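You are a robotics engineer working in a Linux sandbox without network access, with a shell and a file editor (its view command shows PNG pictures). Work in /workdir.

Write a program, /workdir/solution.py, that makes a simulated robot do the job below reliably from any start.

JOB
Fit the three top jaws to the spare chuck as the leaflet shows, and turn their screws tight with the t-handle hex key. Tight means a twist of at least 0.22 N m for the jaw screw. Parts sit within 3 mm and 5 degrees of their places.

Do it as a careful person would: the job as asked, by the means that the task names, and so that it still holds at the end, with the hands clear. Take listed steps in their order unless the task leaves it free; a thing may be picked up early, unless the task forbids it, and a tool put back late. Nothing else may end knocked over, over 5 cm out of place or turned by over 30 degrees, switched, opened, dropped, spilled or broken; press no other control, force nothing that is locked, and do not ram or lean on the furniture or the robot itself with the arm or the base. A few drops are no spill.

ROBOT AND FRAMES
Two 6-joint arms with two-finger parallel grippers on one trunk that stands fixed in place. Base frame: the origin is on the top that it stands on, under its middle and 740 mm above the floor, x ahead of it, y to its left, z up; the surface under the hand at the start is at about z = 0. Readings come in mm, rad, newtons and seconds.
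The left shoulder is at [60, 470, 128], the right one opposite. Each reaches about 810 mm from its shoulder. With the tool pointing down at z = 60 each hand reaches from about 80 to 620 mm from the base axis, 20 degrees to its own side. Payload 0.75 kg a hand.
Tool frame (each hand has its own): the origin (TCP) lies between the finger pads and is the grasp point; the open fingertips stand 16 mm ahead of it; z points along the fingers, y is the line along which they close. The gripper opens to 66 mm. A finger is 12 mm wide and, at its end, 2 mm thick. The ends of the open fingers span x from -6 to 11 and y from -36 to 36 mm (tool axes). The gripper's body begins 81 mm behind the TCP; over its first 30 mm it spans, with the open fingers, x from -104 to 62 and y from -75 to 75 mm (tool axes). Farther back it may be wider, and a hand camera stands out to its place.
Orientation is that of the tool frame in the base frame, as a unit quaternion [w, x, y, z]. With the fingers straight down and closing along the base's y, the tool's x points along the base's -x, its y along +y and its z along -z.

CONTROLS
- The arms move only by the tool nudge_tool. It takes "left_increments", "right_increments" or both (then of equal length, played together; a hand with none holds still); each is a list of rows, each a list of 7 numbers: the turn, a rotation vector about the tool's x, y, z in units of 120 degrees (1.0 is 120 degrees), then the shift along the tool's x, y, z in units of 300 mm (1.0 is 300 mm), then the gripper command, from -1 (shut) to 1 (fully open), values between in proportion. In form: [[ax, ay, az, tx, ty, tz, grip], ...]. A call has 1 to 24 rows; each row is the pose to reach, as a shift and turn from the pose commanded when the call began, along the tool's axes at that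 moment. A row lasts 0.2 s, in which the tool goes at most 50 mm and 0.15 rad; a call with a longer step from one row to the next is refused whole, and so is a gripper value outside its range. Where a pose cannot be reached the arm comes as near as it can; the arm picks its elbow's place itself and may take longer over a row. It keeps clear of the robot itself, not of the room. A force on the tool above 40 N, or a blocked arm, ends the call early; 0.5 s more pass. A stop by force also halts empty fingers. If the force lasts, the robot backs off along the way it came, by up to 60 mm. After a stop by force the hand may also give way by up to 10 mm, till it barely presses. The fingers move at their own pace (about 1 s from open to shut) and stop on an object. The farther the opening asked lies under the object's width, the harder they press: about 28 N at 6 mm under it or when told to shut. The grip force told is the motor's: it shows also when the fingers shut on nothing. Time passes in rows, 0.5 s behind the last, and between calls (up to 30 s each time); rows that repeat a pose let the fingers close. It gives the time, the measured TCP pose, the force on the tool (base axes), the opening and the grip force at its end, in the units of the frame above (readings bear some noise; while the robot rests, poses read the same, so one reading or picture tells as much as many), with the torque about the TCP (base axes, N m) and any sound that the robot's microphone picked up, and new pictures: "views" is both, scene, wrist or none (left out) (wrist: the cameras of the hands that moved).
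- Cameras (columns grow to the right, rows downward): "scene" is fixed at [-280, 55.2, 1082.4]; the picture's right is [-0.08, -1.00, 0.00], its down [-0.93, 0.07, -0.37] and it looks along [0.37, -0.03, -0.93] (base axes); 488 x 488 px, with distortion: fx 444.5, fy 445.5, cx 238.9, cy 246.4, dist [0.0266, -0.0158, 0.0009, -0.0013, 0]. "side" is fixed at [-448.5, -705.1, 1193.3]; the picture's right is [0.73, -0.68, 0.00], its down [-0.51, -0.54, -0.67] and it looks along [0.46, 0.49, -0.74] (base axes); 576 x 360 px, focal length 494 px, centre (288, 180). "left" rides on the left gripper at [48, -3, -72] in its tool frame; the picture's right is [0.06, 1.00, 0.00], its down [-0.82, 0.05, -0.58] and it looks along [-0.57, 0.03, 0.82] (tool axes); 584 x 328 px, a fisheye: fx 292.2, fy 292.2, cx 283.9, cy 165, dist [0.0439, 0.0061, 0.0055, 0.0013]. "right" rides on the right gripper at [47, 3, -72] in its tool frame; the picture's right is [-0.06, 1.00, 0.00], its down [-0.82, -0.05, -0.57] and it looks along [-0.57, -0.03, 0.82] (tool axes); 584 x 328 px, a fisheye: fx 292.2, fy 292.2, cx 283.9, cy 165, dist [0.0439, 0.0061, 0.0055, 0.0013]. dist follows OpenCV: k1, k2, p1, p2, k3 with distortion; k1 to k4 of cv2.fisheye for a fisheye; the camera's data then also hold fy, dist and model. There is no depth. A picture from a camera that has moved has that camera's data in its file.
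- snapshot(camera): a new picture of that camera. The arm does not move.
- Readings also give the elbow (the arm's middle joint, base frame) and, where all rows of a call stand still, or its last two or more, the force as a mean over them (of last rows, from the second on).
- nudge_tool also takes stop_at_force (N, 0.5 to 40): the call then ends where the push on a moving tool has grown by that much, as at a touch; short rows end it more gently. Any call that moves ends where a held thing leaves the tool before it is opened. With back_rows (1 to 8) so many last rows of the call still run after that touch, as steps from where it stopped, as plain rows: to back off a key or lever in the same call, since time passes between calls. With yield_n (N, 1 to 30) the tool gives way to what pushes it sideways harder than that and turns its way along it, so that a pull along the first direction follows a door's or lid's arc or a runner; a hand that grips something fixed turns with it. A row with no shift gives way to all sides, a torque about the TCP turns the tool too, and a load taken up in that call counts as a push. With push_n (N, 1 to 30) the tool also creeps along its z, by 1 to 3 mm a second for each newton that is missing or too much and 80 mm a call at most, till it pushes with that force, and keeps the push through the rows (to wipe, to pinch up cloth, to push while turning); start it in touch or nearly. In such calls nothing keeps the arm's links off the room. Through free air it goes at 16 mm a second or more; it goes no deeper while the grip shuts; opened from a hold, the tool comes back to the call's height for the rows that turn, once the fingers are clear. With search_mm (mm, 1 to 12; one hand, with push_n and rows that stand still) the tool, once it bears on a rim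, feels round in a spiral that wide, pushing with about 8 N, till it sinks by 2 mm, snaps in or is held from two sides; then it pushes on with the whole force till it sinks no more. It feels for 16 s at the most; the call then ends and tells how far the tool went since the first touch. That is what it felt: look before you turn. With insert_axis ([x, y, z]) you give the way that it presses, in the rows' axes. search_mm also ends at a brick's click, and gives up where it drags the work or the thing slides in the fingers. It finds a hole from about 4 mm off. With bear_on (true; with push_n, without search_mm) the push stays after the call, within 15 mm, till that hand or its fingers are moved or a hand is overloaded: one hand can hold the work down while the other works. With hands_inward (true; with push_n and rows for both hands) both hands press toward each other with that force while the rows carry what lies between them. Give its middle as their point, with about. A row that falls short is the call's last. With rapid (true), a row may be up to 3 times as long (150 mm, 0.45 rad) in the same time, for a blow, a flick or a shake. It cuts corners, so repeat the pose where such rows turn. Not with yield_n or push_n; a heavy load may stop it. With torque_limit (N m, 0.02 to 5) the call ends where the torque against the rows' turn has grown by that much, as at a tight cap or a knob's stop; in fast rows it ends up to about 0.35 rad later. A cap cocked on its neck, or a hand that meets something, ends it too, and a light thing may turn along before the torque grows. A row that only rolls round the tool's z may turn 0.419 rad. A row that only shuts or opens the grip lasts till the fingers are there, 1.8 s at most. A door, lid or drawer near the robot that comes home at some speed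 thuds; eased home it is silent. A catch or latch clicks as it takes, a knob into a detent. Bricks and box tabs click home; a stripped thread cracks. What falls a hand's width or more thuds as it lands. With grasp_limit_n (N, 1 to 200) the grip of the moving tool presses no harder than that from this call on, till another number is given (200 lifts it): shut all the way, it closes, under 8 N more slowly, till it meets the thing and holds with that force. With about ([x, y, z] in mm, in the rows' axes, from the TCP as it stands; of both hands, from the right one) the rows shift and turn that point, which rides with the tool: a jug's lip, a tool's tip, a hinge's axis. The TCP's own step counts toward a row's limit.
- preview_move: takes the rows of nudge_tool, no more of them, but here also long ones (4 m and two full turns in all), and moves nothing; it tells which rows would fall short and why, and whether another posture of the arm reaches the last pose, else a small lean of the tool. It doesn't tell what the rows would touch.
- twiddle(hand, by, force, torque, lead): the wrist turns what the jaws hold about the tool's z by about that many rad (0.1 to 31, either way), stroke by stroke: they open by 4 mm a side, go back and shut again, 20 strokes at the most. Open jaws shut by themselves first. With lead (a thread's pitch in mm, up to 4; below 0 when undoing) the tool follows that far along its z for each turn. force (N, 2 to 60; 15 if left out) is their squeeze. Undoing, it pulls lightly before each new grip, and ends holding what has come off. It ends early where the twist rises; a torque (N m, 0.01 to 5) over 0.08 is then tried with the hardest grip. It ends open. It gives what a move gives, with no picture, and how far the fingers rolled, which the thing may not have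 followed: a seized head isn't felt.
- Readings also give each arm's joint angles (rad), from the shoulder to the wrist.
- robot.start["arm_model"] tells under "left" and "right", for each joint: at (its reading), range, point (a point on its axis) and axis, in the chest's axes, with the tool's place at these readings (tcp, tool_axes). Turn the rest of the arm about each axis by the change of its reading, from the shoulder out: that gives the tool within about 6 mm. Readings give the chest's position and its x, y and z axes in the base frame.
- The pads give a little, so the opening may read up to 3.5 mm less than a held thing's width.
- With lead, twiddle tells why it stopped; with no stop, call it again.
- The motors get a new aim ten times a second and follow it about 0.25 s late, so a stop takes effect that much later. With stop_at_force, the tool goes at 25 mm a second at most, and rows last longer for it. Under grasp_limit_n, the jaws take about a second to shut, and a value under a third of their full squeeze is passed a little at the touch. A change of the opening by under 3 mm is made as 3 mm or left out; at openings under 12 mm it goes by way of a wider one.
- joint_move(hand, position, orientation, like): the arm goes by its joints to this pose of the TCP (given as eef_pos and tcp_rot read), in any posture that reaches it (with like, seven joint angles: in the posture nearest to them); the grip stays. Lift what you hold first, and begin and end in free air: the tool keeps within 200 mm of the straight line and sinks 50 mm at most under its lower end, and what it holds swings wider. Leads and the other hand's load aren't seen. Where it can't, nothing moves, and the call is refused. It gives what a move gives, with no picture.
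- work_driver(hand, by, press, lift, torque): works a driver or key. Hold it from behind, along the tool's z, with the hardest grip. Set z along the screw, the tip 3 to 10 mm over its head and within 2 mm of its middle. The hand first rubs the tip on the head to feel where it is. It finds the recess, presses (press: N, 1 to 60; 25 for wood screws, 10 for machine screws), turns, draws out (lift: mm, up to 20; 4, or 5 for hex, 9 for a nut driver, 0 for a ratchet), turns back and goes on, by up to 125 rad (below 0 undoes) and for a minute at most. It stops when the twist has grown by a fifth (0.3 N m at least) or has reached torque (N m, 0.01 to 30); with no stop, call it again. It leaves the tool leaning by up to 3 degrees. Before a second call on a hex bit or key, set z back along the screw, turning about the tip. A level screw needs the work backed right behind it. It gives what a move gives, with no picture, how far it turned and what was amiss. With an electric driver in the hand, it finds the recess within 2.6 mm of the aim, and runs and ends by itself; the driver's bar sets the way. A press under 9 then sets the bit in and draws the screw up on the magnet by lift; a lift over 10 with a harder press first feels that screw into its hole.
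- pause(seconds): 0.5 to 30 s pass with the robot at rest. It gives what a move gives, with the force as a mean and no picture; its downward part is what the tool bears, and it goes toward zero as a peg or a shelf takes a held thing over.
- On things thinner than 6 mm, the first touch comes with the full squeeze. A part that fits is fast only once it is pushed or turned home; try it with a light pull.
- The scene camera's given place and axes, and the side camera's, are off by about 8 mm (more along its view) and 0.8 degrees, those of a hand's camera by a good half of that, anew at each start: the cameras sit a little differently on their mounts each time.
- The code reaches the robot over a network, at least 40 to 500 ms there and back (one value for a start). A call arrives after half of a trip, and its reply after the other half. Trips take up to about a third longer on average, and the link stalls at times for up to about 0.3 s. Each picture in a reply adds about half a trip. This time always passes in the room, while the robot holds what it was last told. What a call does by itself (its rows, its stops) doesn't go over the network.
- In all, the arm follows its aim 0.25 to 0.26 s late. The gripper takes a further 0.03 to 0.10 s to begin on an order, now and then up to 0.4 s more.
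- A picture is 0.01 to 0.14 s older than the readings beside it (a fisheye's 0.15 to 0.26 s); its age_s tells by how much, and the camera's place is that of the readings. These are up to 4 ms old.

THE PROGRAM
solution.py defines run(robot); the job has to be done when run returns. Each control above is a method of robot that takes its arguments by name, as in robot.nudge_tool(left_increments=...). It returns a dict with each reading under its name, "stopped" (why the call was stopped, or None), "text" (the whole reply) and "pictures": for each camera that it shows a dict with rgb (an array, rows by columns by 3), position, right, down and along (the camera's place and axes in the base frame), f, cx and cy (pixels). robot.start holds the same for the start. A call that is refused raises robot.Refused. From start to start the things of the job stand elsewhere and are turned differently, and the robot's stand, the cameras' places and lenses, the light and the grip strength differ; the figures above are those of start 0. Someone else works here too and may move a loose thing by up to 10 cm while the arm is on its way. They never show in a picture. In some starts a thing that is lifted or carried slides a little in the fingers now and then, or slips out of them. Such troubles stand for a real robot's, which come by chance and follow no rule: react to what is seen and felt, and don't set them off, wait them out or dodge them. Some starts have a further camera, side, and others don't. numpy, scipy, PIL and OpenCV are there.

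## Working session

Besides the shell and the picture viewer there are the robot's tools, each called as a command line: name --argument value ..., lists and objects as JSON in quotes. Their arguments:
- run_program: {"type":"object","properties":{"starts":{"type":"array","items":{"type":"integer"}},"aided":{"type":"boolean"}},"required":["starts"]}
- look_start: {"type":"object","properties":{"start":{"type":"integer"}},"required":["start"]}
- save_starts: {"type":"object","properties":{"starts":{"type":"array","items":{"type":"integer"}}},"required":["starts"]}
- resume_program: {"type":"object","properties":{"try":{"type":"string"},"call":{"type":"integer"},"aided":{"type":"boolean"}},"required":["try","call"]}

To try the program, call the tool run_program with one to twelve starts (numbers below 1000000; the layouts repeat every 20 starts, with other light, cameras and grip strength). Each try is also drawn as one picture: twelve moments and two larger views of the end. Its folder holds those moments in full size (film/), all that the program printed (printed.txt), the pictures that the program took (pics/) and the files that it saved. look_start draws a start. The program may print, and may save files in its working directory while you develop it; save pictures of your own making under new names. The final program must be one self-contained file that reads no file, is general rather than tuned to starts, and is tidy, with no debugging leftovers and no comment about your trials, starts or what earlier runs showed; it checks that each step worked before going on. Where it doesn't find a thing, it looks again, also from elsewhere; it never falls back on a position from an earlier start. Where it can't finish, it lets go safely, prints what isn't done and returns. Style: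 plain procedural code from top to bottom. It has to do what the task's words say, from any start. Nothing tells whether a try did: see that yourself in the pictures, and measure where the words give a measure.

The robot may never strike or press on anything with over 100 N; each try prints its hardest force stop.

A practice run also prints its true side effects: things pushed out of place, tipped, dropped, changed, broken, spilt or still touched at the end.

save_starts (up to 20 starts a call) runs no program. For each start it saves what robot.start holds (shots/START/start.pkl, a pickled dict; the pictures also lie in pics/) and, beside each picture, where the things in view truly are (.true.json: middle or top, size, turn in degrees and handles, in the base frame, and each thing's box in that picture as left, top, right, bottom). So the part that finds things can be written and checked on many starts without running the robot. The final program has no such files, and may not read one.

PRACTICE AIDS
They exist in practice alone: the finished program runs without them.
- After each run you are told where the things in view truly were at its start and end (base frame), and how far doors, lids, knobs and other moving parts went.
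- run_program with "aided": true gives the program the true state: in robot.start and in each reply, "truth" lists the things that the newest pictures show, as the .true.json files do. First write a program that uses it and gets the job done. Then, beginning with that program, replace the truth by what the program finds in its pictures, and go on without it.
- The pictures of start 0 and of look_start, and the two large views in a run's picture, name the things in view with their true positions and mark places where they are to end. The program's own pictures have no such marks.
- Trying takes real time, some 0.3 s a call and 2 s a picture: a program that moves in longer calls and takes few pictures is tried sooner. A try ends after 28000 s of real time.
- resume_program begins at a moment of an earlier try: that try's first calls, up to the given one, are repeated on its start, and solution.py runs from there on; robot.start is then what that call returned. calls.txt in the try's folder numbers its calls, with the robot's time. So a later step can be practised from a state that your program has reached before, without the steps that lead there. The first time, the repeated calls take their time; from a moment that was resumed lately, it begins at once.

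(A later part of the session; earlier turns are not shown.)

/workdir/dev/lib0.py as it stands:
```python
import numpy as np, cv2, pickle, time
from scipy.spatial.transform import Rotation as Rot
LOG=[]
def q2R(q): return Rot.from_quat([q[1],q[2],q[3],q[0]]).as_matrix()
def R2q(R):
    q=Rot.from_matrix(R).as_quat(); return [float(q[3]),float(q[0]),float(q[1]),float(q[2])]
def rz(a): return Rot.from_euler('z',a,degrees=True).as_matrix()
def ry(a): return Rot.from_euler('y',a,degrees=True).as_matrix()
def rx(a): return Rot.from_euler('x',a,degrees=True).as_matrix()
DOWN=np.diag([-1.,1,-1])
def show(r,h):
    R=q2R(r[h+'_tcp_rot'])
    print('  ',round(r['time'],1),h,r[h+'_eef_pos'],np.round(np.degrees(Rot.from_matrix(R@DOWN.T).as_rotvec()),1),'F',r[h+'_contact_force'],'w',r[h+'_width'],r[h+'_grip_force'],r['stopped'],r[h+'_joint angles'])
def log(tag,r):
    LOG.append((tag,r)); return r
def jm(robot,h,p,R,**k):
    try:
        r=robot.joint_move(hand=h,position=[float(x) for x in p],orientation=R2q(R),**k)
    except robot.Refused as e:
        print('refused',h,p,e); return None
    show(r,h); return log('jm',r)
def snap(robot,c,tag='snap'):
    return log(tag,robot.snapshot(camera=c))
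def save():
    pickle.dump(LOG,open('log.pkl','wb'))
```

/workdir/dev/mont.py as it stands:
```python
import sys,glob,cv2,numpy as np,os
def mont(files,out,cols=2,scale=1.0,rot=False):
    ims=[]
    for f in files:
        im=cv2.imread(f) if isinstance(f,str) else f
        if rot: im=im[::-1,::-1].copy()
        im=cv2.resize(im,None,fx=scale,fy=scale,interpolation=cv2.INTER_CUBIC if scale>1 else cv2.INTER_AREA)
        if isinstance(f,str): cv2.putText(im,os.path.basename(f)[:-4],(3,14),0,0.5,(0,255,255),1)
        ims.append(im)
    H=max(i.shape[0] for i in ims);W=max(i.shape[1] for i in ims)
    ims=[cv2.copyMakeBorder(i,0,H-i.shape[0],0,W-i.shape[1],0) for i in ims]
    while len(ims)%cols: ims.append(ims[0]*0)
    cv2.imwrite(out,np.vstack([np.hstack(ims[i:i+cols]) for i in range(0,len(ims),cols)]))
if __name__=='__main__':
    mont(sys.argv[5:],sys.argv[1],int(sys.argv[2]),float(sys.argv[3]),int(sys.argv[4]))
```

View /workdir/v/a.png

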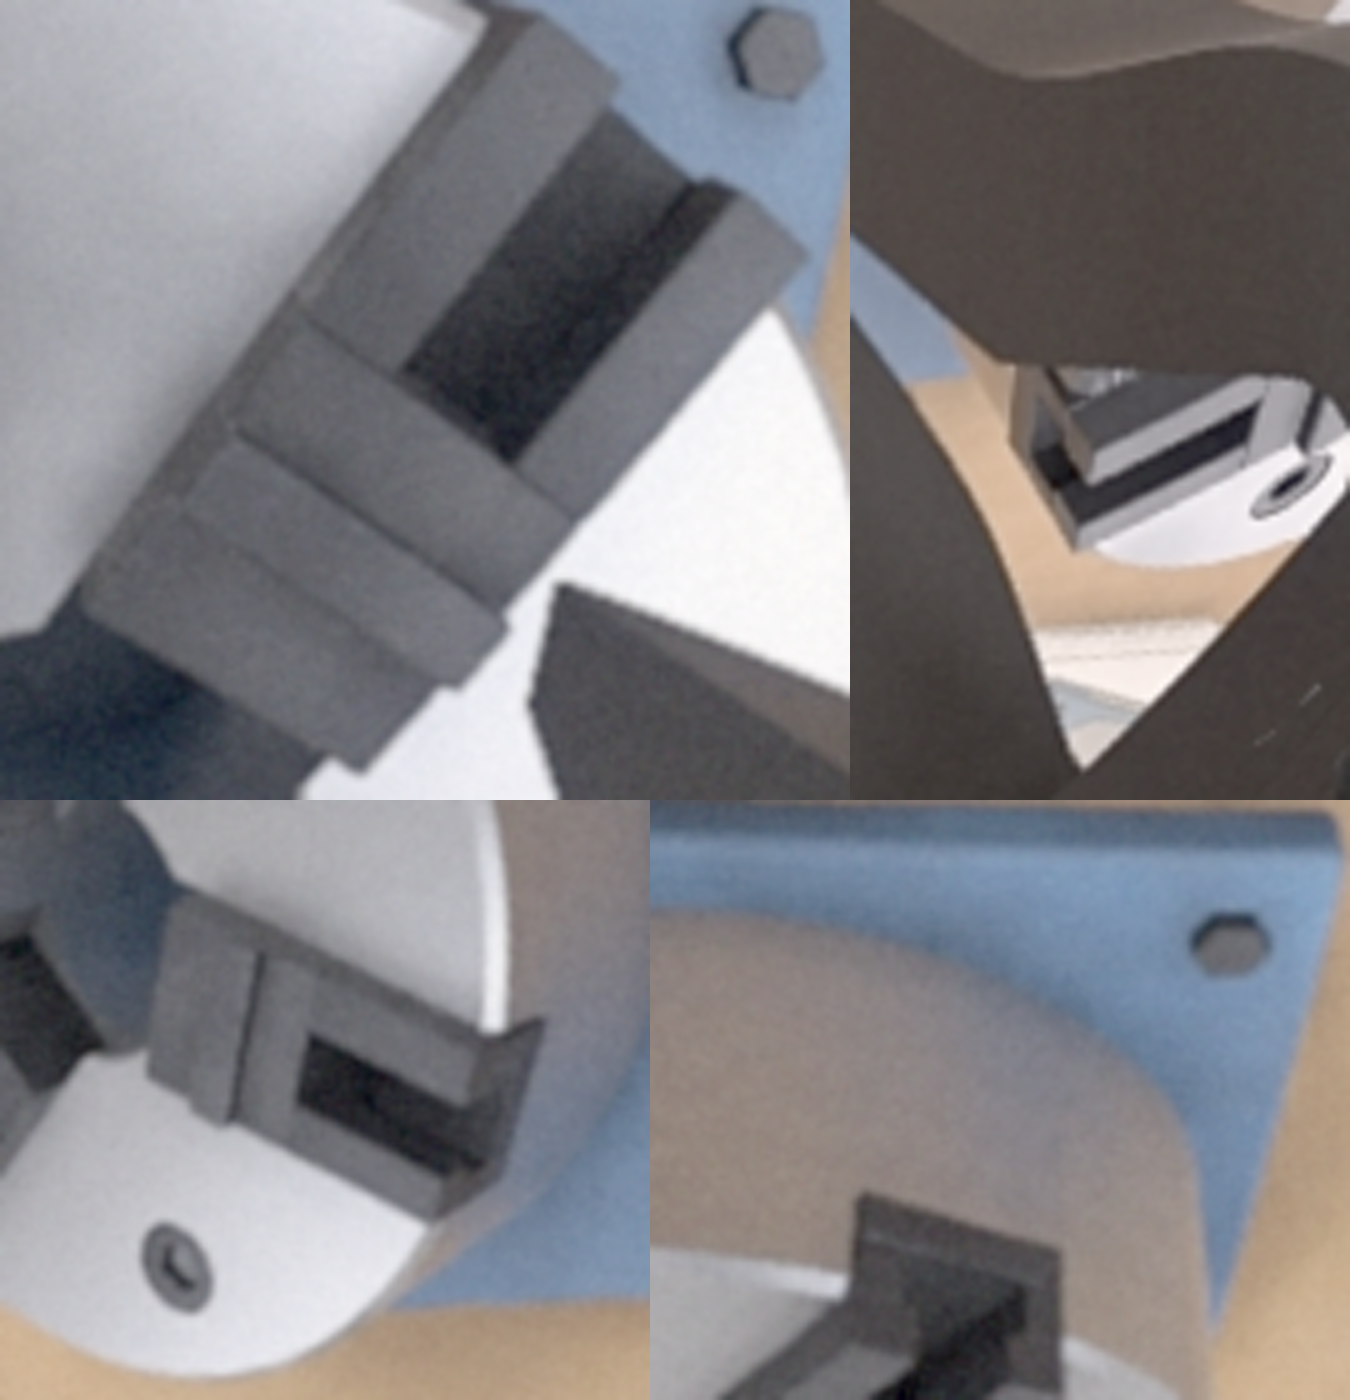

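```bash
cd /workdir; cat >> dev/lib0.py <<'EOF'
CMD={}; GRIP={'left':1.0,'right':1.0}; LAST={}
def setup(robot):
    r=robot.start; LAST['r']=r
    for h in ('left','right'):
        CMD[h]=(np.array(r[h+'_eef_pos'],float),q2R(r[h+'_tcp_rot']))
    log('start',r)
def jmove(robot,h,p,R,**k):
    r=jm(robot,h,p,R,**k)
    if r is not None:
        CMD[h]=(np.array(p,float),R); LAST['r']=r; r['cmd']=(h,)+CMD[h]
    return r
def go(robot,h,p,R=None,grip=None,step=30,astep=0.12,hold=0,quiet=False,**k):
    p=np.array(p,float)
    if grip is not None: GRIP[h]=grip
    if R is None: R=CMD[h][1]
    while True:
        p0,R0=CMD[h]
        t=R0.T@(p-p0); a=Rot.from_matrix(R0.T@R).as_rotvec()
        n=max(1,int(np.ceil(max(np.linalg.norm(t)/step,np.linalg.norm(a)/astep))))
        m=min(n,24-hold)
        rows=[[*(a*i/n/np.radians(120)),*(t*i/n/300),GRIP[h]] for i in range(1,m+1)]
        if m==n: rows+= [rows[-1]]*hold
        kk=dict(k)
        if m<n: kk.pop('views',None)
        r=robot.nudge_tool(**{h+'_increments':[[float(x) for x in w] for w in rows]},**kk)
        CMD[h]=(p0+R0@t*m/n,R0@Rot.from_rotvec(a*m/n).as_matrix())
        r['cmd']=(h,)+CMD[h]; LAST['r']=r
        log('go',r)
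        if not quiet: show(r,h)
        if r['stopped']: print(r['text'][:600])
        if m==n or r['stopped']: return r
def ori(yaw,tilt=0): return rz(yaw)@ry(-tilt)@DOWN
def look(robot,h):
    r=robot.pause(seconds=0.5); r['cmd']=(h,)+CMD[h]; log('pause',r)
    return snap(robot,h)
EOF
cat > dev/e2.py <<'EOF'
def run(robot):
    setup(robot)
    L='left'
    jmove(robot,L,[220,200,220],ori(-90))
    def v(p,y,t,h=L):
        go(robot,h,p,ori(y,t)); look(robot,h)
    for a in [([160,30,220],-90,-20),([160,10,170],-90,-20),([160,0,130],-90,-20),([160,20,120],-90,0),([190,60,110],-120,-20),([190,60,100],-120,0),([200,75,100],-120,15),([205,80,100],-120,30),
              ([215,95,90],-120,40),([215,95,85],-100,40),([215,95,85],-140,35),([200,70,100],-60,10),([200,70,110],-30,0),([190,50,110],0,0),([190,50,110],30,0),([190,50,110],60,0),([180,20,130],60,-10),([180,20,150],0,-20),([200,150,160],-90,0)]:
        v(*a)
    # jaw at 248,365 yaw -26
    go(robot,L,[248,365,150],ori(-26))
    for a in [([248,365,100],-26,-20),([248,365,75],-26,0),([248,365,75],-70,0),([248,365,75],-116,0),([248,365,75],-160,0),([248,365,75],-206,0),([275,352,65],-206,25),([280,349,50],-206,40),([280,349,100],-206,0),
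              ([248,365,100],-26,0),([248,365,75],20,0),([248,365,75],64,0),([235,338,65],64,25),([232,332,50],64,40),([235,338,100],64,0)]:
        v(*a)
    go(robot,L,[150,280,150],ori(-60))
    go(robot,L,[4,232,100],ori(-90))
    for a in [([4,232,60],-108,-20),([4,232,45],-108,0),([4,232,45],-150,10),([4,232,45],-198,0),([10,230,45],-198,20),([20,227,45],-198,38),([4,232,60],-198,0),([4,232,60],-60,0),([4,232,45],-18,0),([4,232,150],-18,0)]:
        v(*a)
    go(robot,L,[160,40,150],ori(-90))
    # step response
    P=np.array([170,40,130.]); go(robot,L,P,ori(-90,-10))
    for ax in (2,1,0):
        for s,n in ((3,5),(-3,10),(3,5)):
            for i in range(n):
                P[ax]+=s; go(robot,L,P,views='wrist' if i%5==4 else 'none')
    for ax in (2,1,0):
        for i in range(10):
            P[ax]+=0.5; go(robot,L,P)
    save()
EOF
cat dev/lib0.py dev/e2.py > solution.py
```

```text
(no output)
```

run_program --starts '[8]'

```text
start 8: the program ran to its end; ended at 230 s after 229 calls; force stops 3, the hardest at 44 N; side effects: none; picture: runs/004_start8/film.png
truly, at the start (base frame, mm): t-nut middle [15.0, 172.0, 9.0], turned 12.0 degrees; top jaw middle [185.0, 137.0, 20.0], turned 33.0 degrees; t-nut middle [4.0, 232.0, 9.0], turned -18.0 degrees; top jaw middle [177.0, 238.0, 20.0], turned -30.0 degrees; t-nut middle [55.0, 306.0, 9.0], turned -3.0 degrees; top jaw middle [248.0, 365.0, 20.0], turned -26.0 degrees; jaw screw middle [50.0, -195.0, 21.0], turned -90.0 degrees; jaw screw middle [50.0, -240.0, 21.0], turned -90.0 degrees; jaw screw middle [50.0, -285.0, 21.0], turned -90.0 degrees; t-handle hex key middle [180.0, -250.0, 57.0], turned -90.0 degrees
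truly, at the end (base frame, mm): t-nut middle [15.0, 172.0, 9.0], turned 12.0 degrees; top jaw middle [234.0, 151.0, 20.0], turned 35.0 degrees; t-nut middle [4.0, 232.0, 9.0], turned -18.0 degrees; top jaw middle [177.0, 238.0, 20.0], turned -30.0 degrees; t-nut middle [55.0, 306.0, 9.0], turned -3.0 degrees; top jaw middle [248.0, 365.0, 20.0], turned -26.0 degrees; jaw screw middle [50.0, -195.0, 21.0], turned -90.0 degrees; jaw screw middle [50.0, -240.0, 21.0], turned -90.0 degrees; jaw screw middle [50.0, -285.0, 21.0], turned -90.0 degrees; leaflet middle [495.0, 48.0, 133.0], turned -98.0 degrees; t-handle hex key middle [180.0, -250.0, 57.0], turned -90.0 degrees
, 263.5] [ 22.6 -14.8 -76.5] F [-1.0, 0.4, 0.6] w 66.0 0.1 None [0.586, 0.627, 0.0, 0.572, -0.339, 1.653, -0.85]
   216.2 left [560.4, 216.5, 259.3] [ 22.6 -14.3 -76.7] F [3.7, -2.8, 2.8] w 66.0 0.1 None [0.586, 0.627, 0.0, 0.586, -0.339, 1.646, -0.85]
   217.1 left [560.4, 216.5, 259.1] [ 22.6 -14.3 -76.7] F [3.7, -3.3, 2.8] w 66.0 0.1 None [0.586, 0.627, 0.0, 0.588, -0.339, 1.646, -0.85]
   217.9 left [560.4, 216.6, 258.9] [ 22.6 -14.3 -76.7] F [3.7, -2.3, 2.0] w 66.0 0.0 None [0.586, 0.627, 0.0, 0.588, -0.339, 1.646, -0.85]
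   218.8 left [561.2, 217.2, 254.3] [ 22.5 -14.  -76.9] F [6.3, -4.2, 3.9] w 66.0 0.1 None [0.585, 0.627, 0.0, 0.604, -0.337, 1.637, -0.85]
   219.7 left [561.2, 217.3, 254.2] [ 22.5 -14.  -76.9] F [5.3, -4.5, 3.2] w 66.0 0.1 None [0.585, 0.627, 0.0, 0.606, -0.337, 1.637, -0.85]
   220.6 left [561.5, 218.3, 250.2] [ 22.5 -13.5 -77. ] F [7.1, -4.6, 4.2] w 66.0 0.0 None [0.583, 0.627, 0.0, 0.62, -0.337, 1.63, -0.85]
   221.4 left [561.5, 218.4, 250.2] [ 22.5 -13.5 -77. ] F [6.5, -4.6, 2.4] w 66.0 0.0 None [0.583, 0.627, 0.0, 0.62, -0.337, 1.63, -0.85]
   222.3 left [561.5, 218.4, 250.3] [ 22.5 -13.5 -77. ] F [2.7, -1.6, 1.8] w 66.0 0.1 None [0.583, 0.625, 0.0, 0.62, -0.337, 1.63, -0.85]
   223.2 left [561.5, 218.6, 252.0] [ 22.5 -13.7 -76.9] F [-3.6, 2.1, -3.5] w 66.0 0.0 None [0.583, 0.625, 0.0, 0.614, -0.337, 1.632, -0.85]
   224.0 left [561.9, 219.3, 252.3] [ 22.5 -13.7 -76.9] F [-2.1, 1.4, -2.0] w 66.0 0.1 None [0.581, 0.625, 0.0, 0.614, -0.337, 1.632, -0.852]
   224.9 left [562.2, 219.3, 256.0] [ 22.6 -14.2 -76.8] F [-4.7, 3.7, -4.3] w 66.0 0.0 None [0.581, 0.625, 0.0, 0.602, -0.337, 1.637, -0.853]
   225.8 left [562.2, 219.3, 256.3] [ 22.5 -14.2 -76.8] F [-4.6, 3.1, -4.3] w 66.0 0.1 None [0.579, 0.625, 0.0, 0.6, -0.335, 1.637, -0.853]
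   226.7 left [561.9, 219.4, 258.4] [ 22.6 -14.3 -76.7] F [-5.5, 3.2, -3.4] w 66.0 0.1 None [0.579, 0.625, 0.0, 0.593, -0.335, 1.641, -0.855]
   227.6 left [561.9, 219.4, 258.6] [ 22.6 -14.3 -76.7] F [-4.9, 3.2, -3.3] w 66.0 0.1 None [0.579, 0.625, 0.0, 0.593, -0.335, 1.641, -0.855]
   228.4 left [562.4, 220.4, 263.3] [ 22.7 -14.7 -76.8] F [-7.4, 5.0, -3.4] w 66.0 0.0 None [0.578, 0.625, 0.0, 0.578, -0.335, 1.649, -0.86]
   229.3 left [562.4, 220.5, 263.7] [ 22.6 -14.9 -76.8] F [-7.3, 4.7, -3.7] w 66.0 0.0 None [0.578, 0.625, 0.0, 0.576, -0.335, 1.649, -0.86]
   230.2 left [562.3, 221.1, 264.0] [ 22.6 -14.7 -76.8] F [-6.2, 4.3, -4.6] w 66.0 0.1 None [0.578, 0.627, 0.0, 0.574, -0.335, 1.651, -0.862]
```

```bash
cd /workdir; head -130 runs/004_start8/printed.txt | cut -c1-260
```

```text
   1.8 left [221.3, 201.6, 220.9] [  0.1  -0.1 -89.4] F [0.3, -0.6, 1.7] w 66.0 0.1 None [1.031, -0.154, 0.0, 1.766, -0.003, 1.527, -0.529]
   3.9 left [161.6, 30.6, 214.9] [ 16.   16.2 -88.9] F [-1.6, 8.8, -3.9] w 66.0 0.1 None [1.374, 0.644, 0.0, 0.691, -0.08, 2.157, -0.232]
   6.5 left [161.9, 10.5, 169.6] [ 16.   15.7 -88.8] F [0.5, -1.2, 2.4] w 66.0 0.0 None [1.381, 0.712, 0.0, 0.721, -0.077, 2.054, -0.213]
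   9.0 left [161.4, 0.3, 128.8] [ 16.   15.7 -88.9] F [-0.7, -1.2, 1.6] w 66.0 0.3 None [1.386, 0.75, 0.0, 0.789, -0.072, 1.95, -0.199]
   11.7 left [159.2, 21.0, 100.2] [  2.    2.5 -90.1] F [1.3, -5.2, 0.5] w 66.0 0.1 None [1.356, 0.433, 0.0, 1.395, -0.007, 1.367, -0.215]
   15.0 left [190.7, 60.1, 107.6] [  20.8   12.2 -118.2] F [-0.8, 1.9, -0.8] w 66.0 0.0 None [1.367, 0.469, 0.0, 1.349, -0.227, 1.592, -0.696]
   17.7 left [190.3, 61.4, 86.5] [   1.4    2.8 -119.7] F [1.6, -3.0, 2.4] w 65.8 0.1 None [1.267, 0.34, 0.0, 1.588, -0.01, 1.257, -0.819]
   20.6 left [199.0, 76.2, 84.5] [ -15.1   -6.  -119.1] F [1.1, -4.7, -0.6] w 66.0 0.1 None [1.131, 0.222, 0.0, 1.794, 0.244, 1.033, -1.077]
   23.4 left [203.7, 80.9, 84.9] [ -30.8  -15.2 -116.9] F [3.7, -4.0, -1.8] w 66.0 0.0 None [1.005, 0.169, 0.0, 1.939, 0.586, 0.908, -1.426]
   25.8 left [214.1, 94.9, 79.4] [ -41.2  -22.  -114.4] F [2.8, -3.3, -1.3] w 66.0 0.0 None [0.883, 0.162, 0.0, 2.053, 0.869, 0.89, -1.763]
   28.5 left [215.2, 97.1, 71.5] [-34.4 -26.9 -95.8] F [3.5, -3.1, -1.5] w 66.0 0.0 None [0.946, 0.073, 0.0, 2.204, 0.96, 0.599, -1.545]
   31.9 left [213.3, 98.3, 80.9] [ -41.9  -14.8 -134. ] F [-3.1, 3.1, 0.1] w 66.0 0.0 None [0.894, 0.243, 0.0, 1.888, 0.686, 1.108, -1.885]
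   36.6 left [200.3, 96.6, 80.0] [ -3.6  -5.9 -73.2] F [1.9, -0.3, 8.3] w 65.8 0.1 stopped in row 13 (left hand): the force on the tool passed its limit at 40 N (the readings are from after the stop); the commanded pose is now the measured one [1.213, 0.168, 0
time: 36.6
left_eef_pos: [200.3, 96.6, 80.0]
left_tcp_rot: [0.048, 0.596, 0.801, -0.029]
left_contact_force: [1.9, -0.3, 8.3]
left_wrist_torque: [0.07, 0.28, -0.16]
left_width: 65.8
left_grip_force: 0.1
left_joint angles: [1.213, 0.168, 0.0, 1.871, -0.003, 0.991, -0.065]
left_elbow: [98.0, 367.9, 414.1]
right_eef_pos: [396.2, -469.9, 204.7]
right_tcp_rot: [-0.003, -0.003, 1.0, -0.002]
right_contact_force: [-1.5, 0.0, 0.5]
right_wrist_torque: [0.01, 0.03, 0.02]
right_width: 66.0
right_grip_force: 0.2
right_joint angles: [0.002, -0.068, 0.0, 1.73, -0.003, 1.487, -0.003]
right_elbow: [99.1, -469.
   39.7 left [193.3, 107.0, 85.0] [  4.2   3.4 -45.8] F [-10.4, 21.7, -1.9] w 65.0 0.1 None [1.222, 0.246, 0.0, 1.74, -0.007, 1.25, 0.422]
   42.4 left [189.5, 109.5, 85.7] [  6.2   4.1 -37.6] F [1.4, 0.7, 5.5] w 65.0 0.1 stopped in row 4 (left hand): the force on the tool passed its limit at 44 N (the readings are from after the stop); the commanded pose is now the measured one [1.232, 0.253, 0.
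time: 42.4
left_eef_pos: [189.5, 109.5, 85.7]
left_tcp_rot: [-0.035, 0.322, 0.945, 0.053]
left_contact_force: [1.4, 0.7, 5.5]
left_wrist_torque: [0.08, 0.16, -0.05]
left_width: 65.0
left_grip_force: 0.1
left_joint angles: [1.232, 0.253, 0.0, 1.728, -0.012, 1.286, 0.579]
left_elbow: [104.1, 345.0, 403.0]
right_eef_pos: [396.2, -469.9, 204.7]
right_tcp_rot: [-0.003, -0.003, 1.0, -0.002]
right_contact_force: [-1.1, 0.6, -0.2]
right_wrist_torque: [0.01, 0.03, -0.01]
right_width: 66.0
right_grip_force: 0.1
right_joint angles: [0.002, -0.068, 0.0, 1.73, -0.003, 1.487, -0.003]
right_elbow: [99.1, -46
   45.5 left [175.6, 113.2, 86.7] [  7.8   4.3 -11.5] F [-14.7, 17.4, 13.6] w 61.7 0.1 None [1.251, 0.248, 0.0, 1.735, 0.012, 1.314, 1.045]
   48.8 left [165.0, 113.4, 87.6] [ 9.   3.2 17.7] F [-22.5, 22.1, 15.3] w 59.0 0.1 None [1.267, 0.243, 0.0, 1.742, 0.035, 1.321, 1.566]
   51.7 left [163.4, 115.3, 88.5] [10.9  8.8 22.9] F [-0.6, 5.2, 7.6] w 64.1 0.0 stopped in row 2 (left hand): the force on the tool passed its limit at 40 N (the readings are from after the stop); the commanded pose is now the measured one [1.222, 0.262, 0.0,
time: 51.7
left_eef_pos: [163.4, 115.3, 88.5]
left_tcp_rot: [-0.076, -0.198, 0.973, 0.094]
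left_contact_force: [-0.6, 5.2, 7.6]
left_wrist_torque: [-0.13, -0.01, 0.0]
left_width: 64.1
left_grip_force: 0.0
left_joint angles: [1.222, 0.262, 0.0, 1.721, 0.126, 1.372, 1.585]
left_elbow: [106.1, 343.0, 402.1]
right_eef_pos: [396.2, -469.8, 204.7]
right_tcp_rot: [-0.003, -0.003, 1.0, -0.002]
right_contact_force: [0.0, 0.4, -0.3]
right_wrist_torque: [-0.03, 0.0, 0.02]
right_width: 66.0
right_grip_force: 0.1
right_joint angles: [0.002, -0.068, 0.0, 1.73, -0.003, 1.487, -0.003]
right_elbow: [99.1, -469
   55.5 left [164.7, 111.5, 110.6] [ 17.3  24.4 -34.8] F [-1.0, 5.4, -0.2] w 66.0 0.0 None [1.213, 0.436, 0.0, 1.442, 0.141, 1.759, 0.581]
   60.6 left [259.5, 194.1, 127.9] [   4.8   15.7 -127.3] F [3.2, -4.2, -0.2] w 66.0 0.0 None [1.0, 0.127, 0.0, 1.766, -0.094, 1.459, -1.215]
   64.7 left [426.3, 333.4, 150.6] [  9.2   7.9 -64.5] F [-5.8, 1.5, -0.6] w 66.0 0.1 None [0.442, 0.201, 0.0, 1.585, -0.166, 1.47, -0.663]
   65.9 left [428.1, 344.6, 108.1] [ 19.9  24.3 -62.3] F [-11.9, 6.4, 10.1] w 66.0 0.1 None [0.501, 0.405, 0.0, 1.501, -0.342, 1.632, -0.565]
   68.6 left [427.6, 349.5, 66.7] [  9.3   9.8 -63.8] F [4.8, -2.2, -0.8] w 66.0 0.0 None [0.407, 0.297, 0.0, 1.744, -0.187, 1.244, -0.641]
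   72.1 left [426.6, 350.2, 65.9] [   5.3   13.5 -107.1] F [4.5, -2.7, -1.2] w 66.0 0.1 None [0.405, 0.293, 0.0, 1.752, -0.183, 1.236, -1.401]
   75.6 left [426.3, 350.1, 66.0] [  -0.5   16.9 -152.9] F [4.3, -2.5, -1.0] w 66.0 0.0 None [0.405, 0.291, 0.0, 1.754, -0.182, 1.234, -2.208]
   79.1 left [425.7, 350.4, 66.4] [  7.1 -16.1 161.3] F [3.4, -1.4, -0.8] w 66.0 0.0 None [0.403, 0.29, 0.0, 1.756, -0.18, 1.234, -2.979]
   81.6 left [425.8, 349.2, 66.8] [  7.2 -16.2 156.3] F [5.3, -1.0, -1.0] w 66.0 0.0 None [0.41, 0.288, 0.0, 1.756, -0.188, 1.234, -3.056]
   84.3 left [438.0, 343.1, 69.0] [ 22.  -20.2 156.1] F [-4.7, 3.1, -0.5] w 66.0 0.0 None [0.414, 0.449, 0.0, 1.524, -0.18, 1.496, -3.06]
   87.0 left [446.0, 338.6, 61.5] [ 41.1 -24.4 154.4] F [-6.3, 2.7, 1.7] w 66.0 0.0 None [0.408, 0.66, 0.0, 1.257, -0.168, 1.794, -3.06]
   90.3 left [437.4, 334.8, 92.6] [ -9.4 -13.6 155.6] F [4.8, -2.9, -0.3] w 66.0 0.1 None [0.44, 0.176, 0.0, 1.822, -0.22, 1.075, -3.018]
   92.5 left [436.8, 334.2, 92.8] [ -9.6 -14.1 152.8] F [4.9, -3.3, -0.4] w 66.0 0.0 None [0.445, 0.171, 0.0, 1.831, -0.23, 1.068, -3.053]
   93.4 left [436.0, 333.1, 92.8] [ -9.6 -14.3 152.2] F [4.9, -2.2, 0.2] w 66.0 0.1 None [0.452, 0.171, 0.0, 1.833, -0.234, 1.068, -3.056]
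   96.9 left [440.4, 334.1, 82.3] [  17.4    8.4 -160.7] F [0.3, -0.7, 2.1] w 66.0 0.1 None [0.443, 0.178, 0.0, 1.864, -0.244, 0.995, -2.257]
   100.4 left [440.2, 335.0, 79.9] [  16.1    1.2 -117.2] F [-1.7, -0.6, 1.6] w 66.0 0.0 None [0.443, 0.182, 0.0, 1.868, -0.246, 0.991, -1.491]
   103.3 left [452.5, 363.2, 74.9] [  -9.1  -14.  -118.2] F [-4.2, -0.2, -0.7] w 66.0 0.0 None [0.148, 0.248, 0.0, 1.791, 0.271, 1.093, -2.049]
   106.0 left [458.4, 371.0, 61.5] [ -24.6  -23.  -116.7] F [-5.0, 0.7, -0.1] w 66.0 0.1 None [0.021, 0.372, 0.0, 1.714, 0.499, 1.239, -2.274]
   109.3 left [450.4, 358.3, 96.9] [  14.6    2.3 -116.8] F [5.5, -1.4, -0.4] w 66.0 0.0 None [0.372, 0.171, 0.0, 1.817, -0.218, 1.061, -1.58]
   114.0 left [492.5, 386.5, 152.5] [-14.  -14.  164.7] F [-4.7, 1.0, -1.2] w 66.0 0.1 None [0.278, 0.199, 0.0, 1.588, -0.204, 1.218, -3.056]
   114.8 left [492.7, 386.4, 152.2] [-14.  -14.  164.4] F [-4.8, 0.5, -0.8] w 66.0 0.0 None [0.278, 0.199, 0.0, 1.587, -0.204, 1.218, -3.061]
   115.9 left [495.9, 386.3, 151.8] [-15.5 -14.3 163.9] F [1.5, 0.4, 1.8] w 66.0 0.0 None [0.279, 0.199, 0.0, 1.59, -0.213, 1.199, -3.06]
   118.4 left [491.5, 387.1, 142.6] [ -1.7 -16.9 165.7] F [-5.2, 1.8, -2.0] w 66.0 0.0 None [0.281, 0.3, 0.0, 1.466, -0.206, 1.389, -3.058]
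   120.7 left [491.9, 385.7, 143.2] [ -1.8 -17.1 165.4] F [-2.5, 1.7, 0.1] w 66.0 0.1 None [0.284, 0.304, 0.0, 1.463, -0.208, 1.393, -3.058]
   122.9 left [491.9, 384.5, 143.1] [ -1.8 -17.4 165.2] F [-1.0, 0.2, 0.8] w 66.0 0.1 None [0.29, 0.304, 0.0, 1.461, -0.213, 1.393, -3.058]
   125.4 left [493.0, 382.3, 141.0] [ 12.3 -20.4 165.9] F [-5.6, 1.4, -1.0] w 66.0 0.0 None [0.293, 0.433, 0.0, 1.279, -0.209, 1.62, -3.058]
   127.9 left [495.7, 380.0, 141.2] [ 21.  -21.7 166. ] F [-6.2, 2.1, -1.9] w 66.0 0.1 None [0.295, 0.525, 0.0, 1.143, -0.206, 1.766, -3.058]
   131.2 left [476.1, 381.1, 138.5] [-30.3 -14.9 160.9] F [4.7, -1.7, 0.3] w 66.0 0.2 None [0.321, 0.058, 0.0, 1.862, -0.305, 0.906, -2.948]
   137.5 left [475.3, 381.4, 139.1] [ 18.2 -17.2 -57.6] F [3.5, -0.6, -0.9] w 66.0 0.1 None [0.323, 0.049, 0.0, 1.873, -0.311, 0.897, -0.543]
   141.0 left [481.1, 382.0, 139.9] [ 10.2 -23.7 -16. ] F [0.0, -0.2, 2.0] w 66.0 0.1 None [0.316, 0.049, 0.0, 1.878, -0.319, 0.859, 0.199]
   144.1 left [438.5, 372.2, 216.3] [ 10.8 -21.4 -15.7] F [1.0, -0.9, -3.1] w 66.0 0.1 None [0.389, -0.103, 0.0, 1.787, -0.295, 1.152, 0.188]
   148.4 left [569.7, 209.2, 267.0] [ 22.2 -15.6 -76.4] F [-3.9, 2.7, -1.3] w 66.0 0.1 None [0.586, 0.77, 0.0, 0.293, -0.337, 1.772, -0.89]
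   149.2 left [569.7, 209.7, 265.6] [ 22.4 -15.1 -76.5] F [-3.3, 2.7, -1.5] w 66.0 0.1 None [0.588, 0.787, 0.0, 0.264, -0.344, 1.791, -0.897]
   150.1 left [569.0, 210.0, 265.8] [ 22.5 -15.  -76.5] F [-2.4, 0.6, -1.1] w 66.0 0.1 None [0.588, 0.787, 0.0, 0.262, -0.346, 1.794, -0.899]
   151.0 left [566.4, 210.3, 270.9] [ 22.4 -15.1 -76.5] F [-1.8, 1.4, 0.0] w 66.0 0.0 None [0.59, 0.787, 0.0, 0.244, -0.347, 1.81, -0.902]
   151.9 left [565.7, 210.7, 271.3] [ 22.5 -15.  -76.5] F [-1.6, 1.4, -0.7] w 66.0 0.2 None [0.59, 0.787, 0.0, 0.241, -0.347, 1.815, -0.904]
   152.8 left [563.7, 210.8, 274.1] [ 22.6 -15.1 -76.4] F [-1.8, 1.4, -0.5] w 66.0 0.1 None [0.592, 0.787, 0.0, 0.232, -0.349, 1.824, -0.906]
   153.6 left [562.1, 210.6, 275.5] [ 22.5 -14.8 -76.5] F [-1.6, 1.9, -1.1] w 66.0 0.1 None [0.593, 0.785, 0.0, 0.227, -0.351, 1.831, -0.906]
   154.6 left [562.1, 210.4, 276.1] [ 22.6 -15.  -76.5] F [-1.6, 0.8, 0.0] w 66.0 0.2 None [0.595, 0.785, 0.0, 0.225, -0.351, 1.831, -0.906]
   155.5 left [563.2, 209.7, 274.9] [ 22.6 -15.1 -76.5] F [0.1, 0.1, 0.6] w 66.0 0.1 None [0.595, 0.789, 0.0, 0.225, -0.351, 1.826, -0.908]
   156.4 left [565.2, 208.8, 270.8] [ 22.7 -15.  -76.8] F [0.1, -0.4, 1.3] w 66.0 0.1 None [0.595, 0.791, 0.0, 0.239, -0.351, 1.813, -0.906]
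   157.2 left [565.8, 208.6, 268.9] [ 22.6 -15.  -76.8] F [-2.6, 1.2, -0.7] w 66.0 0.1 None [0.595, 0.794, 0.0, 0.239, -0.351, 1.812, -0.906]
   158.1 left [567.5, 207.9, 266.4] [ 22.6 -14.9 -76.7] F [-0.9, 0.4, 0.8] w 66.0 0.0 None [0.593, 0.803, 0.0, 0.229, -0.351, 1.812, -0.906]
   159.2 left [570.8, 206.7, 257.1] [ 22.6 -14.4 -76.9] F [0.7, -1.2, 0.1] w 66.0 0.1 None [0.592, 0.806, 0.0, 0.255, -0.347, 1.792, -0.901]
   160.1 left [572.2, 205.5, 251.4] [ 22.6 -14.  -77.2] F [2.1, -2.8, 4.9] w 66.0 0.3 None [0.592, 0.796, 0.0, 0.298, -0.346, 1.766, -0.894]
   161.0 left [573.0, 204.9, 246.0] [ 22.5 -13.9 -77.3] F [2.7, -3.6, 6.8] w 66.0 0.3 None [0.592, 0.775, 0.0, 0.358, -0.342, 1.733, -0.883]
   161.9 left [574.0, 204.6, 244.9] [ 22.5 -13.9 -77.3] F [-0.6, -1.6, 2.0] w 66.0 0.7 None [0.592, 0.775, 0.0, 0.361, -0.34, 1.728, -0.883]
   162.8 left [574.5, 204.6, 245.1] [ 22.5 -14.  -77.3] F [-3.7, 1.0, -1.1] w 66.0 0.1 None [0.59, 0.775, 0.0, 0.361, -0.34, 1.726, -0.883]
   163.7 left [574.3, 204.9, 249.3] [ 22.5 -14.5 -77.1] F [-1.9, -1.0, 0.8] w 66.0 0.2 None [0.59, 0.775, 0.0, 0.347, -0.339, 1.731, -0.883]
   164.8 left [572.3, 206.2, 256.4] [ 22.3 -15.  -76.9] F [-5.0, 2.6, -1.6] w 66.0 0.0 None [0.59, 0.777, 0.0, 0.319, -0.34, 1.751, -0.887]
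   165.7 left [571.5, 207.2, 259.6] [ 22.5 -15.2 -76.6] F [-4.5, 2.7, -2.2] w 66.0 0.0 None [0.588, 0.778, 0.0, 0.304, -0.34, 1.761, -0.89]
   166.5 left [570.4, 208.4, 263.1] [ 22.5 -15.1 -76.5] F [-3.1, 3.2, -1.0] w 66.0 0.0 None [0.588, 0.782, 0.0, 0.284, -0.342, 1.775, -0.894]
   167.4 left [569.2, 209.2, 266.1] [ 22.6 -15.2 -76.5] F [-3.4, 2.3, -1.3] w 66.0 0.1 None [0.588, 0.785, 0.0, 0.269, -0.344, 1.787, -0.897]
   168.4 left [570.6, 208.4, 251.0] [ 22.5 -13.5 -77.1] F [4.4, -4.9, 5.2] w 66.0 0.0 None [0.588, 0.766, 0.0, 0.354, -0.342, 1.749, -0.888]
   169.2 left [569.5, 208.8, 249.0] [ 22.3 -13.5 -77.4] F [6.0, -5.8, 5.3] w 66.0 0.0 None [0.588, 0.738, 0.0, 0.415, -0.339, 1.719, -0.881]
   170.1 left [569.3, 211.6, 247.0] [ 22.2 -13.4 -77.6] F [7.0, -6.3, 5.9] w 66.0 0.2 None [0.585, 0.714, 0.0, 0.469, -0.335, 1.693, -0.876]
   171.0 left [568.8, 214.0, 246.2] [ 22.2 -13.2 -77.6] F [7.9, -5.9, 5.8] w 66.0 0.0 None [0.579, 0.695, 0.0, 0.506, -0.333, 1.676, -0.874]
   172.0 left [568.8, 218.3, 244.8] [ 22.2 -13.1 -77.4] F [7.3, -6.0, 3.6] w 66.0 0.3 None [0.574, 0.674, 0.0, 0.55, -0.332, 1.655, -0.871]
   173.0 left [569.2, 218.5, 248.7] [ 22.2 -13.6 -77.1] F [-3.1, 2.4, -2.7] w 66.0 0.0 None [0.572, 0.674, 0.0, 0.538, -0.332, 1.66, -0.871]
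   173.8 left [568.3, 218.8, 262.3] [ 22.6 -14.8 -76.5] F [-6.8, 5.3, -3.5] w 66.0 0.0 None [0.574, 0.674, 0.0, 0.492, -0.333, 1.681, -0.871]
   174.7 left [568.2, 216.4, 264.9] [ 22.4 -15.1 -76.5] F [-7.0, 5.5, -4.4] w 66.0 0.1 None [0.578, 0.691, 0.0, 0.452, -0.335, 1.702, -0.874]
```

```bash
cd /workdir; cat > dev/kin.py <<'EOF'
SHOULDER={'left':np.array([60.,470,128]),'right':np.array([60.,-470,128])}
UPPER=np.hypot(300,60); UPPER_A=np.arctan2(60,300); FORE=300.; HAND=200.
EOF
python3 - <<'EOF'
import pickle,numpy as np
from scipy.spatial.transform import Rotation as Rot
for s in (0,8,1):
  d=pickle.load(open(f'shots/{s}/start.pkl','rb'))
  for h in ('left','right'):
    m=d['arm_model'][h]
    P=np.array(m['point'],float);A=np.array(m['axis'],float);tcp=np.array(m['tcp']);T=np.array(m['tool_axes']).T
    for i in range(6,-1,-1):
        if i==2: continue
        R=Rot.from_rotvec(-A[i]*m['at'][i]).as_matrix()
        for j in range(i+1,7):
            P[j]=P[i]+R@(P[j]-P[i]);A[j]=R@A[j]
        tcp=P[i]+R@(tcp-P[i]);T=R@T
    print(h,np.round(P,1).tolist(),np.round(A,3).tolist(),np.round(tcp,1),np.round(T,3).tolist())
EOF
```

```text
left [[60.0, 470.0, -48.0], [60.0, 470.0, -0.0], [60.0, 470.0, -0.0], [119.6, 470.0, 300.0], [119.5, 470.0, 500.0], [119.5, 470.0, 600.0], [119.4, 470.0, 704.8]] [[0.0, 0.0, -1.0], [0.0, 1.0, 0.0], [0.0, 0.0, 0.0], [0.0, 1.0, 0.0], [0.0, -0.0, -1.0], [0.0, 1.0, -0.0], [0.0, -0.0, -1.0]] [119.4 470.1 799.8] [[1.0, 0.001, -0.001], [-0.001, 1.0, 0.0], [0.001, -0.0, 1.0]]
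right [[60.0, -470.0, -48.0], [60.0, -470.0, 0.0], [60.0, -470.0, 0.0], [119.5, -470.0, 300.1], [119.6, -470.0, 500.1], [119.6, -470.0, 600.1], [119.6, -470.0, 704.8]] [[0.0, 0.0, 1.0], [0.0, 1.0, 0.0], [0.0, 0.0, 0.0], [0.0, 1.0, 0.0], [-0.0, 0.0, 1.0], [0.0, 1.0, -0.0], [-0.0, 0.0, 1.0]] [ 119.5 -470.   799.8] [[1.0, -0.001, -0.001], [0.001, 1.0, 0.0], [0.001, -0.0, 1.0]]
left [[60.0, 470.0, -48.0], [60.0, 470.0, 0.0], [60.0, 470.0, 0.0], [119.6, 470.0, 300.0], [119.6, 470.0, 500.0], [119.6, 470.0, 600.0], [119.6, 470.0, 704.7]] [[0.0, 0.0, -1.0], [-0.0, 1.0, 0.0], [0.0, 0.0, 0.0], [-0.0, 1.0, 0.0], [0.0, 0.0, -1.0], [0.0, 1.0, 0.0], [0.0, -0.0, -1.0]] [119.6 470.  799.7] [[1.0, 0.001, -0.001], [-0.001, 1.0, 0.0], [0.001, -0.0, 1.0]]
right [[60.0, -470.0, -48.0], [60.0, -470.0, 0.0], [60.0, -470.0, 0.0], [119.5, -470.0, 300.0], [119.5, -470.0, 500.0], [119.6, -470.0, 600.1], [119.5, -470.0, 704.8]] [[0.0, 0.0, 1.0], [0.0, 1.0, 0.0], [0.0, 0.0, 0.0], [0.0, 1.0, -0.0], [0.0, 0.0, 1.0], [0.0, 1.0, -0.0], [0.0, 0.0, 1.0]] [ 119.5 -470.   799.8] [[1.0, -0.001, -0.001], [0.001, 1.0, 0.0], [0.001, -0.0, 1.0]]
left [[60.0, 470.0, -48.0], [60.0, 470.0, 0.0], [60.0, 470.0, 0.0], [119.6, 470.0, 300.1], [119.5, 470.0, 500.0], [119.6, 470.0, 600.0], [119.6, 470.0, 704.8]] [[0.0, 0.0, -1.0], [0.0, 1.0, 0.0], [0.0, 0.0, 0.0], [0.0, 1.0, 0.0], [0.0, -0.0, -1.0], [-0.0, 1.0, 0.0], [-0.0, 0.0, -1.0]] [119.5 470.  799.8] [[1.0, 0.001, -0.001], [-0.001, 1.0, -0.0], [0.001, 0.0, 1.0]]
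right [[60.0, -470.0, -48.0], [60.0, -470.0, -0.0], [60.0, -470.0, -0.0], [119.5, -470.0, 300.0], [119.6, -470.0, 500.0], [119.6, -469.9, 600.0], [119.6, -470.0, 704.8]] [[0.0, 0.0, 1.0], [0.0, 1.0, 0.0], [0.0, 0.0, 0.0], [0.0, 1.0, -0.0], [0.0, 0.0, 1.0], [0.0, 1.0, -0.0], [0.0, -0.0, 1.0]] [ 119.6 -470.   799.8] [[1.0, -0.001, -0.001], [0.001, 1.0, -0.0], [0.001, 0.0, 1.0]]
```

```bash
cd /workdir; cat > dev/kin.py <<'EOF'
SHOULDER={'left':np.array([60.,470,128]),'right':np.array([60.,-470,128])}
UPPER=np.hypot(300,59.55); UPPER_A=np.arctan2(59.55,300); FORE=300.; HAND=199.8
def Rz(a): c,s=np.cos(a),np.sin(a); return np.array([[c,-s,0],[s,c,0],[0,0,1.]])
def Ry(a): c,s=np.cos(a),np.sin(a); return np.array([[c,0,s],[0,1.,0],[-s,0,c]])
def fk(h,q):
    A=Rz(q[0])@Ry(q[1]); B=A@Ry(q[2]); R=B@Rz(q[3])@Ry(q[4])@Rz(q[5])
    return SHOULDER[h]+A@[59.55,0,300]+B@[0,0,FORE]+R@[0,0,HAND],R
def ik(h,p,R):
    w=np.asarray(p,float)-R[:,2]*HAND-SHOULDER[h]
    d=np.linalg.norm(w); c=(d*d-UPPER**2-FORE**2)/(2*UPPER*FORE)
    if abs(c)>1: return None
    e=np.arccos(c)
    q0=np.arctan2(w[1],w[0]); q1=np.arctan2(np.hypot(w[0],w[1]),w[2])-np.arctan2(FORE*np.sin(e),UPPER+FORE*c)-UPPER_A
    q2=e+UPPER_A
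    M=(Rz(q0)@Ry(q1+q2)).T@R
    return np.array([q0,q1,q2,np.arctan2(M[1,2],M[0,2]),np.arccos(M[2,2]),np.arctan2(M[2,1],-M[2,0])])
EOF
cat dev/lib0.py dev/kin.py > dev/L0.py; python3 - <<'EOF'
import sys;sys.path.insert(0,'dev')
from L0 import *
np.set_printoptions(precision=2,suppress=True,linewidth=200)
Lg=pickle.load(open('runs/004_start8/log.pkl','rb'))
prev=None
for tag,r in Lg[:34]:
    if 'cmd' in r:
        h,p,R=r['cmd']; qc=ik(h,p,R); qm=ik(h,r[h+'_eef_pos'],q2R(r[h+'_tcp_rot']))
        print(tag,np.degrees(qm),'moved',np.degrees(qm-prev) if prev is not None else '','cmd-meas',np.degrees(qc-qm),r['left_contact_force'])
        prev=qm
EOF
```

```text
jm [-59.08  -8.77 101.23   0.14  87.46  30.26] moved  cmd-meas [-0.26  0.19 -0.03 -0.14 -0.08  0.39] [0.3, -0.6, 1.7]
go [-78.66  36.93  39.57   4.56 123.59  13.19] moved [-19.58  45.7  -61.65   4.42  36.14 -17.07] cmd-meas [-0.21 -0.03 -1.08  0.02  0.57 -0.14] [-1.6, 8.8, -3.9]
pause [-78.69  37.25  38.97   4.56 123.88  13.18] moved [-0.03  0.31 -0.6   0.    0.29 -0.01] cmd-meas [-0.18 -0.34 -0.48  0.01  0.29 -0.14] [-0.2, 4.4, -0.6]
go [-79.13  40.74  41.46   4.36 117.57  12.04] moved [-0.45  3.5   2.49 -0.2  -6.31 -1.14] cmd-meas [-0.15 -0.13  0.11 -0.25 -0.14 -0.06] [0.5, -1.2, 2.4]
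pause [-79.14  40.67  41.8    4.36 117.29  12.1 ] moved [-0.   -0.07  0.34 -0.   -0.28  0.06] cmd-meas [-0.14 -0.05 -0.24 -0.25  0.14 -0.12] [0.3, -1.2, 2.4]
go [-79.39  43.01  45.17   4.07 111.62  11.37] moved [-0.25  2.34  3.36 -0.28 -5.67 -0.74] cmd-meas [-0.09 -0.14 -0.01 -0.22  0.   -0.04] [-0.7, -1.2, 1.6]
pause [-79.44  43.18  45.26   4.1  111.52  11.39] moved [-0.05  0.18  0.1   0.03 -0.1   0.03] cmd-meas [-0.04 -0.32 -0.11 -0.25  0.11 -0.07] [0.2, -2.2, 1.8]
go [-77.68  24.76  79.86   0.31  78.3   12.33] moved [  1.76 -18.42  34.6   -3.79 -33.22   0.94] cmd-meas [ 0.2  -2.7   0.37 -0.31 -0.59  0.19] [1.3, -5.2, 0.5]
pause [-77.68  24.57  80.27   0.38  77.98  12.23] moved [-0.   -0.19  0.41  0.06 -0.31 -0.1 ] cmd-meas [ 0.21 -2.51 -0.04 -0.38 -0.28  0.3 ] [1.5, -6.8, 0.6]
go [-78.32  26.84  77.33  13.02  91.16  39.82] moved [-0.64  2.28 -2.94 12.64 13.17 27.58] cmd-meas [-0.14 -0.24 -0.09  0.1   0.19  0.28] [-0.8, 1.9, -0.8]
pause [-78.39  26.8   77.42  13.14  91.14  39.98] moved [-0.08 -0.04  0.09  0.12 -0.02  0.16] cmd-meas [-0.06 -0.2  -0.17 -0.03  0.21  0.12] [-1.0, 1.0, 1.2]
go [-72.6   19.53  90.9    0.64  72.06  46.88] moved [  5.8   -7.27  13.48 -12.5  -19.08   6.9 ] cmd-meas [ 0.19 -2.21  0.61 -0.64 -0.89  0.72] [1.6, -3.0, 2.4]
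pause [-72.53  19.35  91.17   0.46  71.69  46.9 ] moved [ 0.07 -0.18  0.27 -0.18 -0.37  0.03] cmd-meas [ 0.12 -2.03  0.34 -0.46 -0.53  0.69] [2.1, -4.7, 1.6]
go [-64.84  12.66 102.77 -14.03  59.25  61.6 ] moved [  7.69  -6.69  11.6  -14.5  -12.45  14.7 ] cmd-meas [ 0.18 -2.35  0.38 -0.4  -0.56  0.42] [1.1, -4.7, -0.6]
pause [-64.82  12.41 103.09 -14.19  58.84  61.75] moved [ 0.02 -0.25  0.32 -0.16 -0.4   0.15] cmd-meas [ 0.16 -2.09  0.06 -0.24 -0.16  0.28] [1.8, -5.9, 0.5]
go [-57.6    9.64 111.09 -33.62  52.01  81.64] moved [  7.22  -2.77   8.   -19.43  -6.84  19.89] cmd-meas [ 0.31 -2.2   0.31 -0.82 -0.22  0.57] [3.7, -4.0, -1.8]
pause [-57.39   9.61 111.33 -34.28  51.83  82.21] moved [ 0.2  -0.03  0.23 -0.66 -0.18  0.57] cmd-meas [ 0.11 -2.17  0.07 -0.16 -0.04 -0.  ] [2.3, -4.3, -0.3]
go [-50.63   9.25 117.55 -49.86  51.07 101.02] moved [  6.76  -0.37   6.23 -15.58  -0.76  18.81] cmd-meas [ 0.36 -1.61  0.36 -0.82  0.14  0.65] [2.8, -3.3, -1.3]
pause [-50.54   9.16 117.76 -50.18  50.94 101.09] moved [ 0.09 -0.08  0.21 -0.32 -0.13  0.07] cmd-meas [ 0.27 -1.53  0.15 -0.5   0.27  0.58] [2.4, -3.9, -0.7]
go [-54.21   4.25 126.28 -55.02  34.27  88.49] moved [ -3.67  -4.91   8.52  -4.84 -16.67 -12.6 ] cmd-meas [-0.28 -2.05  0.18 -0.35 -0.4  -0.3 ] [3.5, -3.1, -1.5]
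pause [-54.34   4.11 126.44 -54.99  33.94  88.2 ] moved [-0.12 -0.14  0.17  0.03 -0.33 -0.29] cmd-meas [-0.16 -1.91  0.02 -0.38 -0.07 -0.01] [3.2, -3.1, -1.7]
go [-51.22  13.86 108.28 -39.35  63.47 107.97] moved [  3.12   9.75 -18.17  15.64  29.53  19.77] cmd-meas [ 0.07  0.2  -1.03 -0.22  0.72  0.42] [-3.1, 3.1, 0.1]
pause [-51.21  14.03 108.11 -39.29  63.76 108.4 ] moved [ 0.01  0.17 -0.17  0.05  0.29  0.43] cmd-meas [ 0.06  0.03 -0.87 -0.28  0.43 -0.01] [-3.3, 3.9, -0.3]
```

```bash
cd /workdir; P=runs/004_start8/pics; ls $P/*left.png | head -14; python3 dev/mont.py v/a.png 3 1.0 0 $(ls $P/*left.png | head -13 | tail -12)
```

```text
runs/004_start8/pics/000_left.png
runs/004_start8/pics/005_left.png
runs/004_start8/pics/008_left.png
runs/004_start8/pics/012_left.png
runs/004_start8/pics/015_left.png
runs/004_start8/pics/019_left.png
runs/004_start8/pics/022_left.png
runs/004_start8/pics/026_left.png
runs/004_start8/pics/029_left.png
runs/004_start8/pics/033_left.png
runs/004_start8/pics/036_left.png
runs/004_start8/pics/040_left.png
runs/004_start8/pics/043_left.png
runs/004_start8/pics/047_left.png
```

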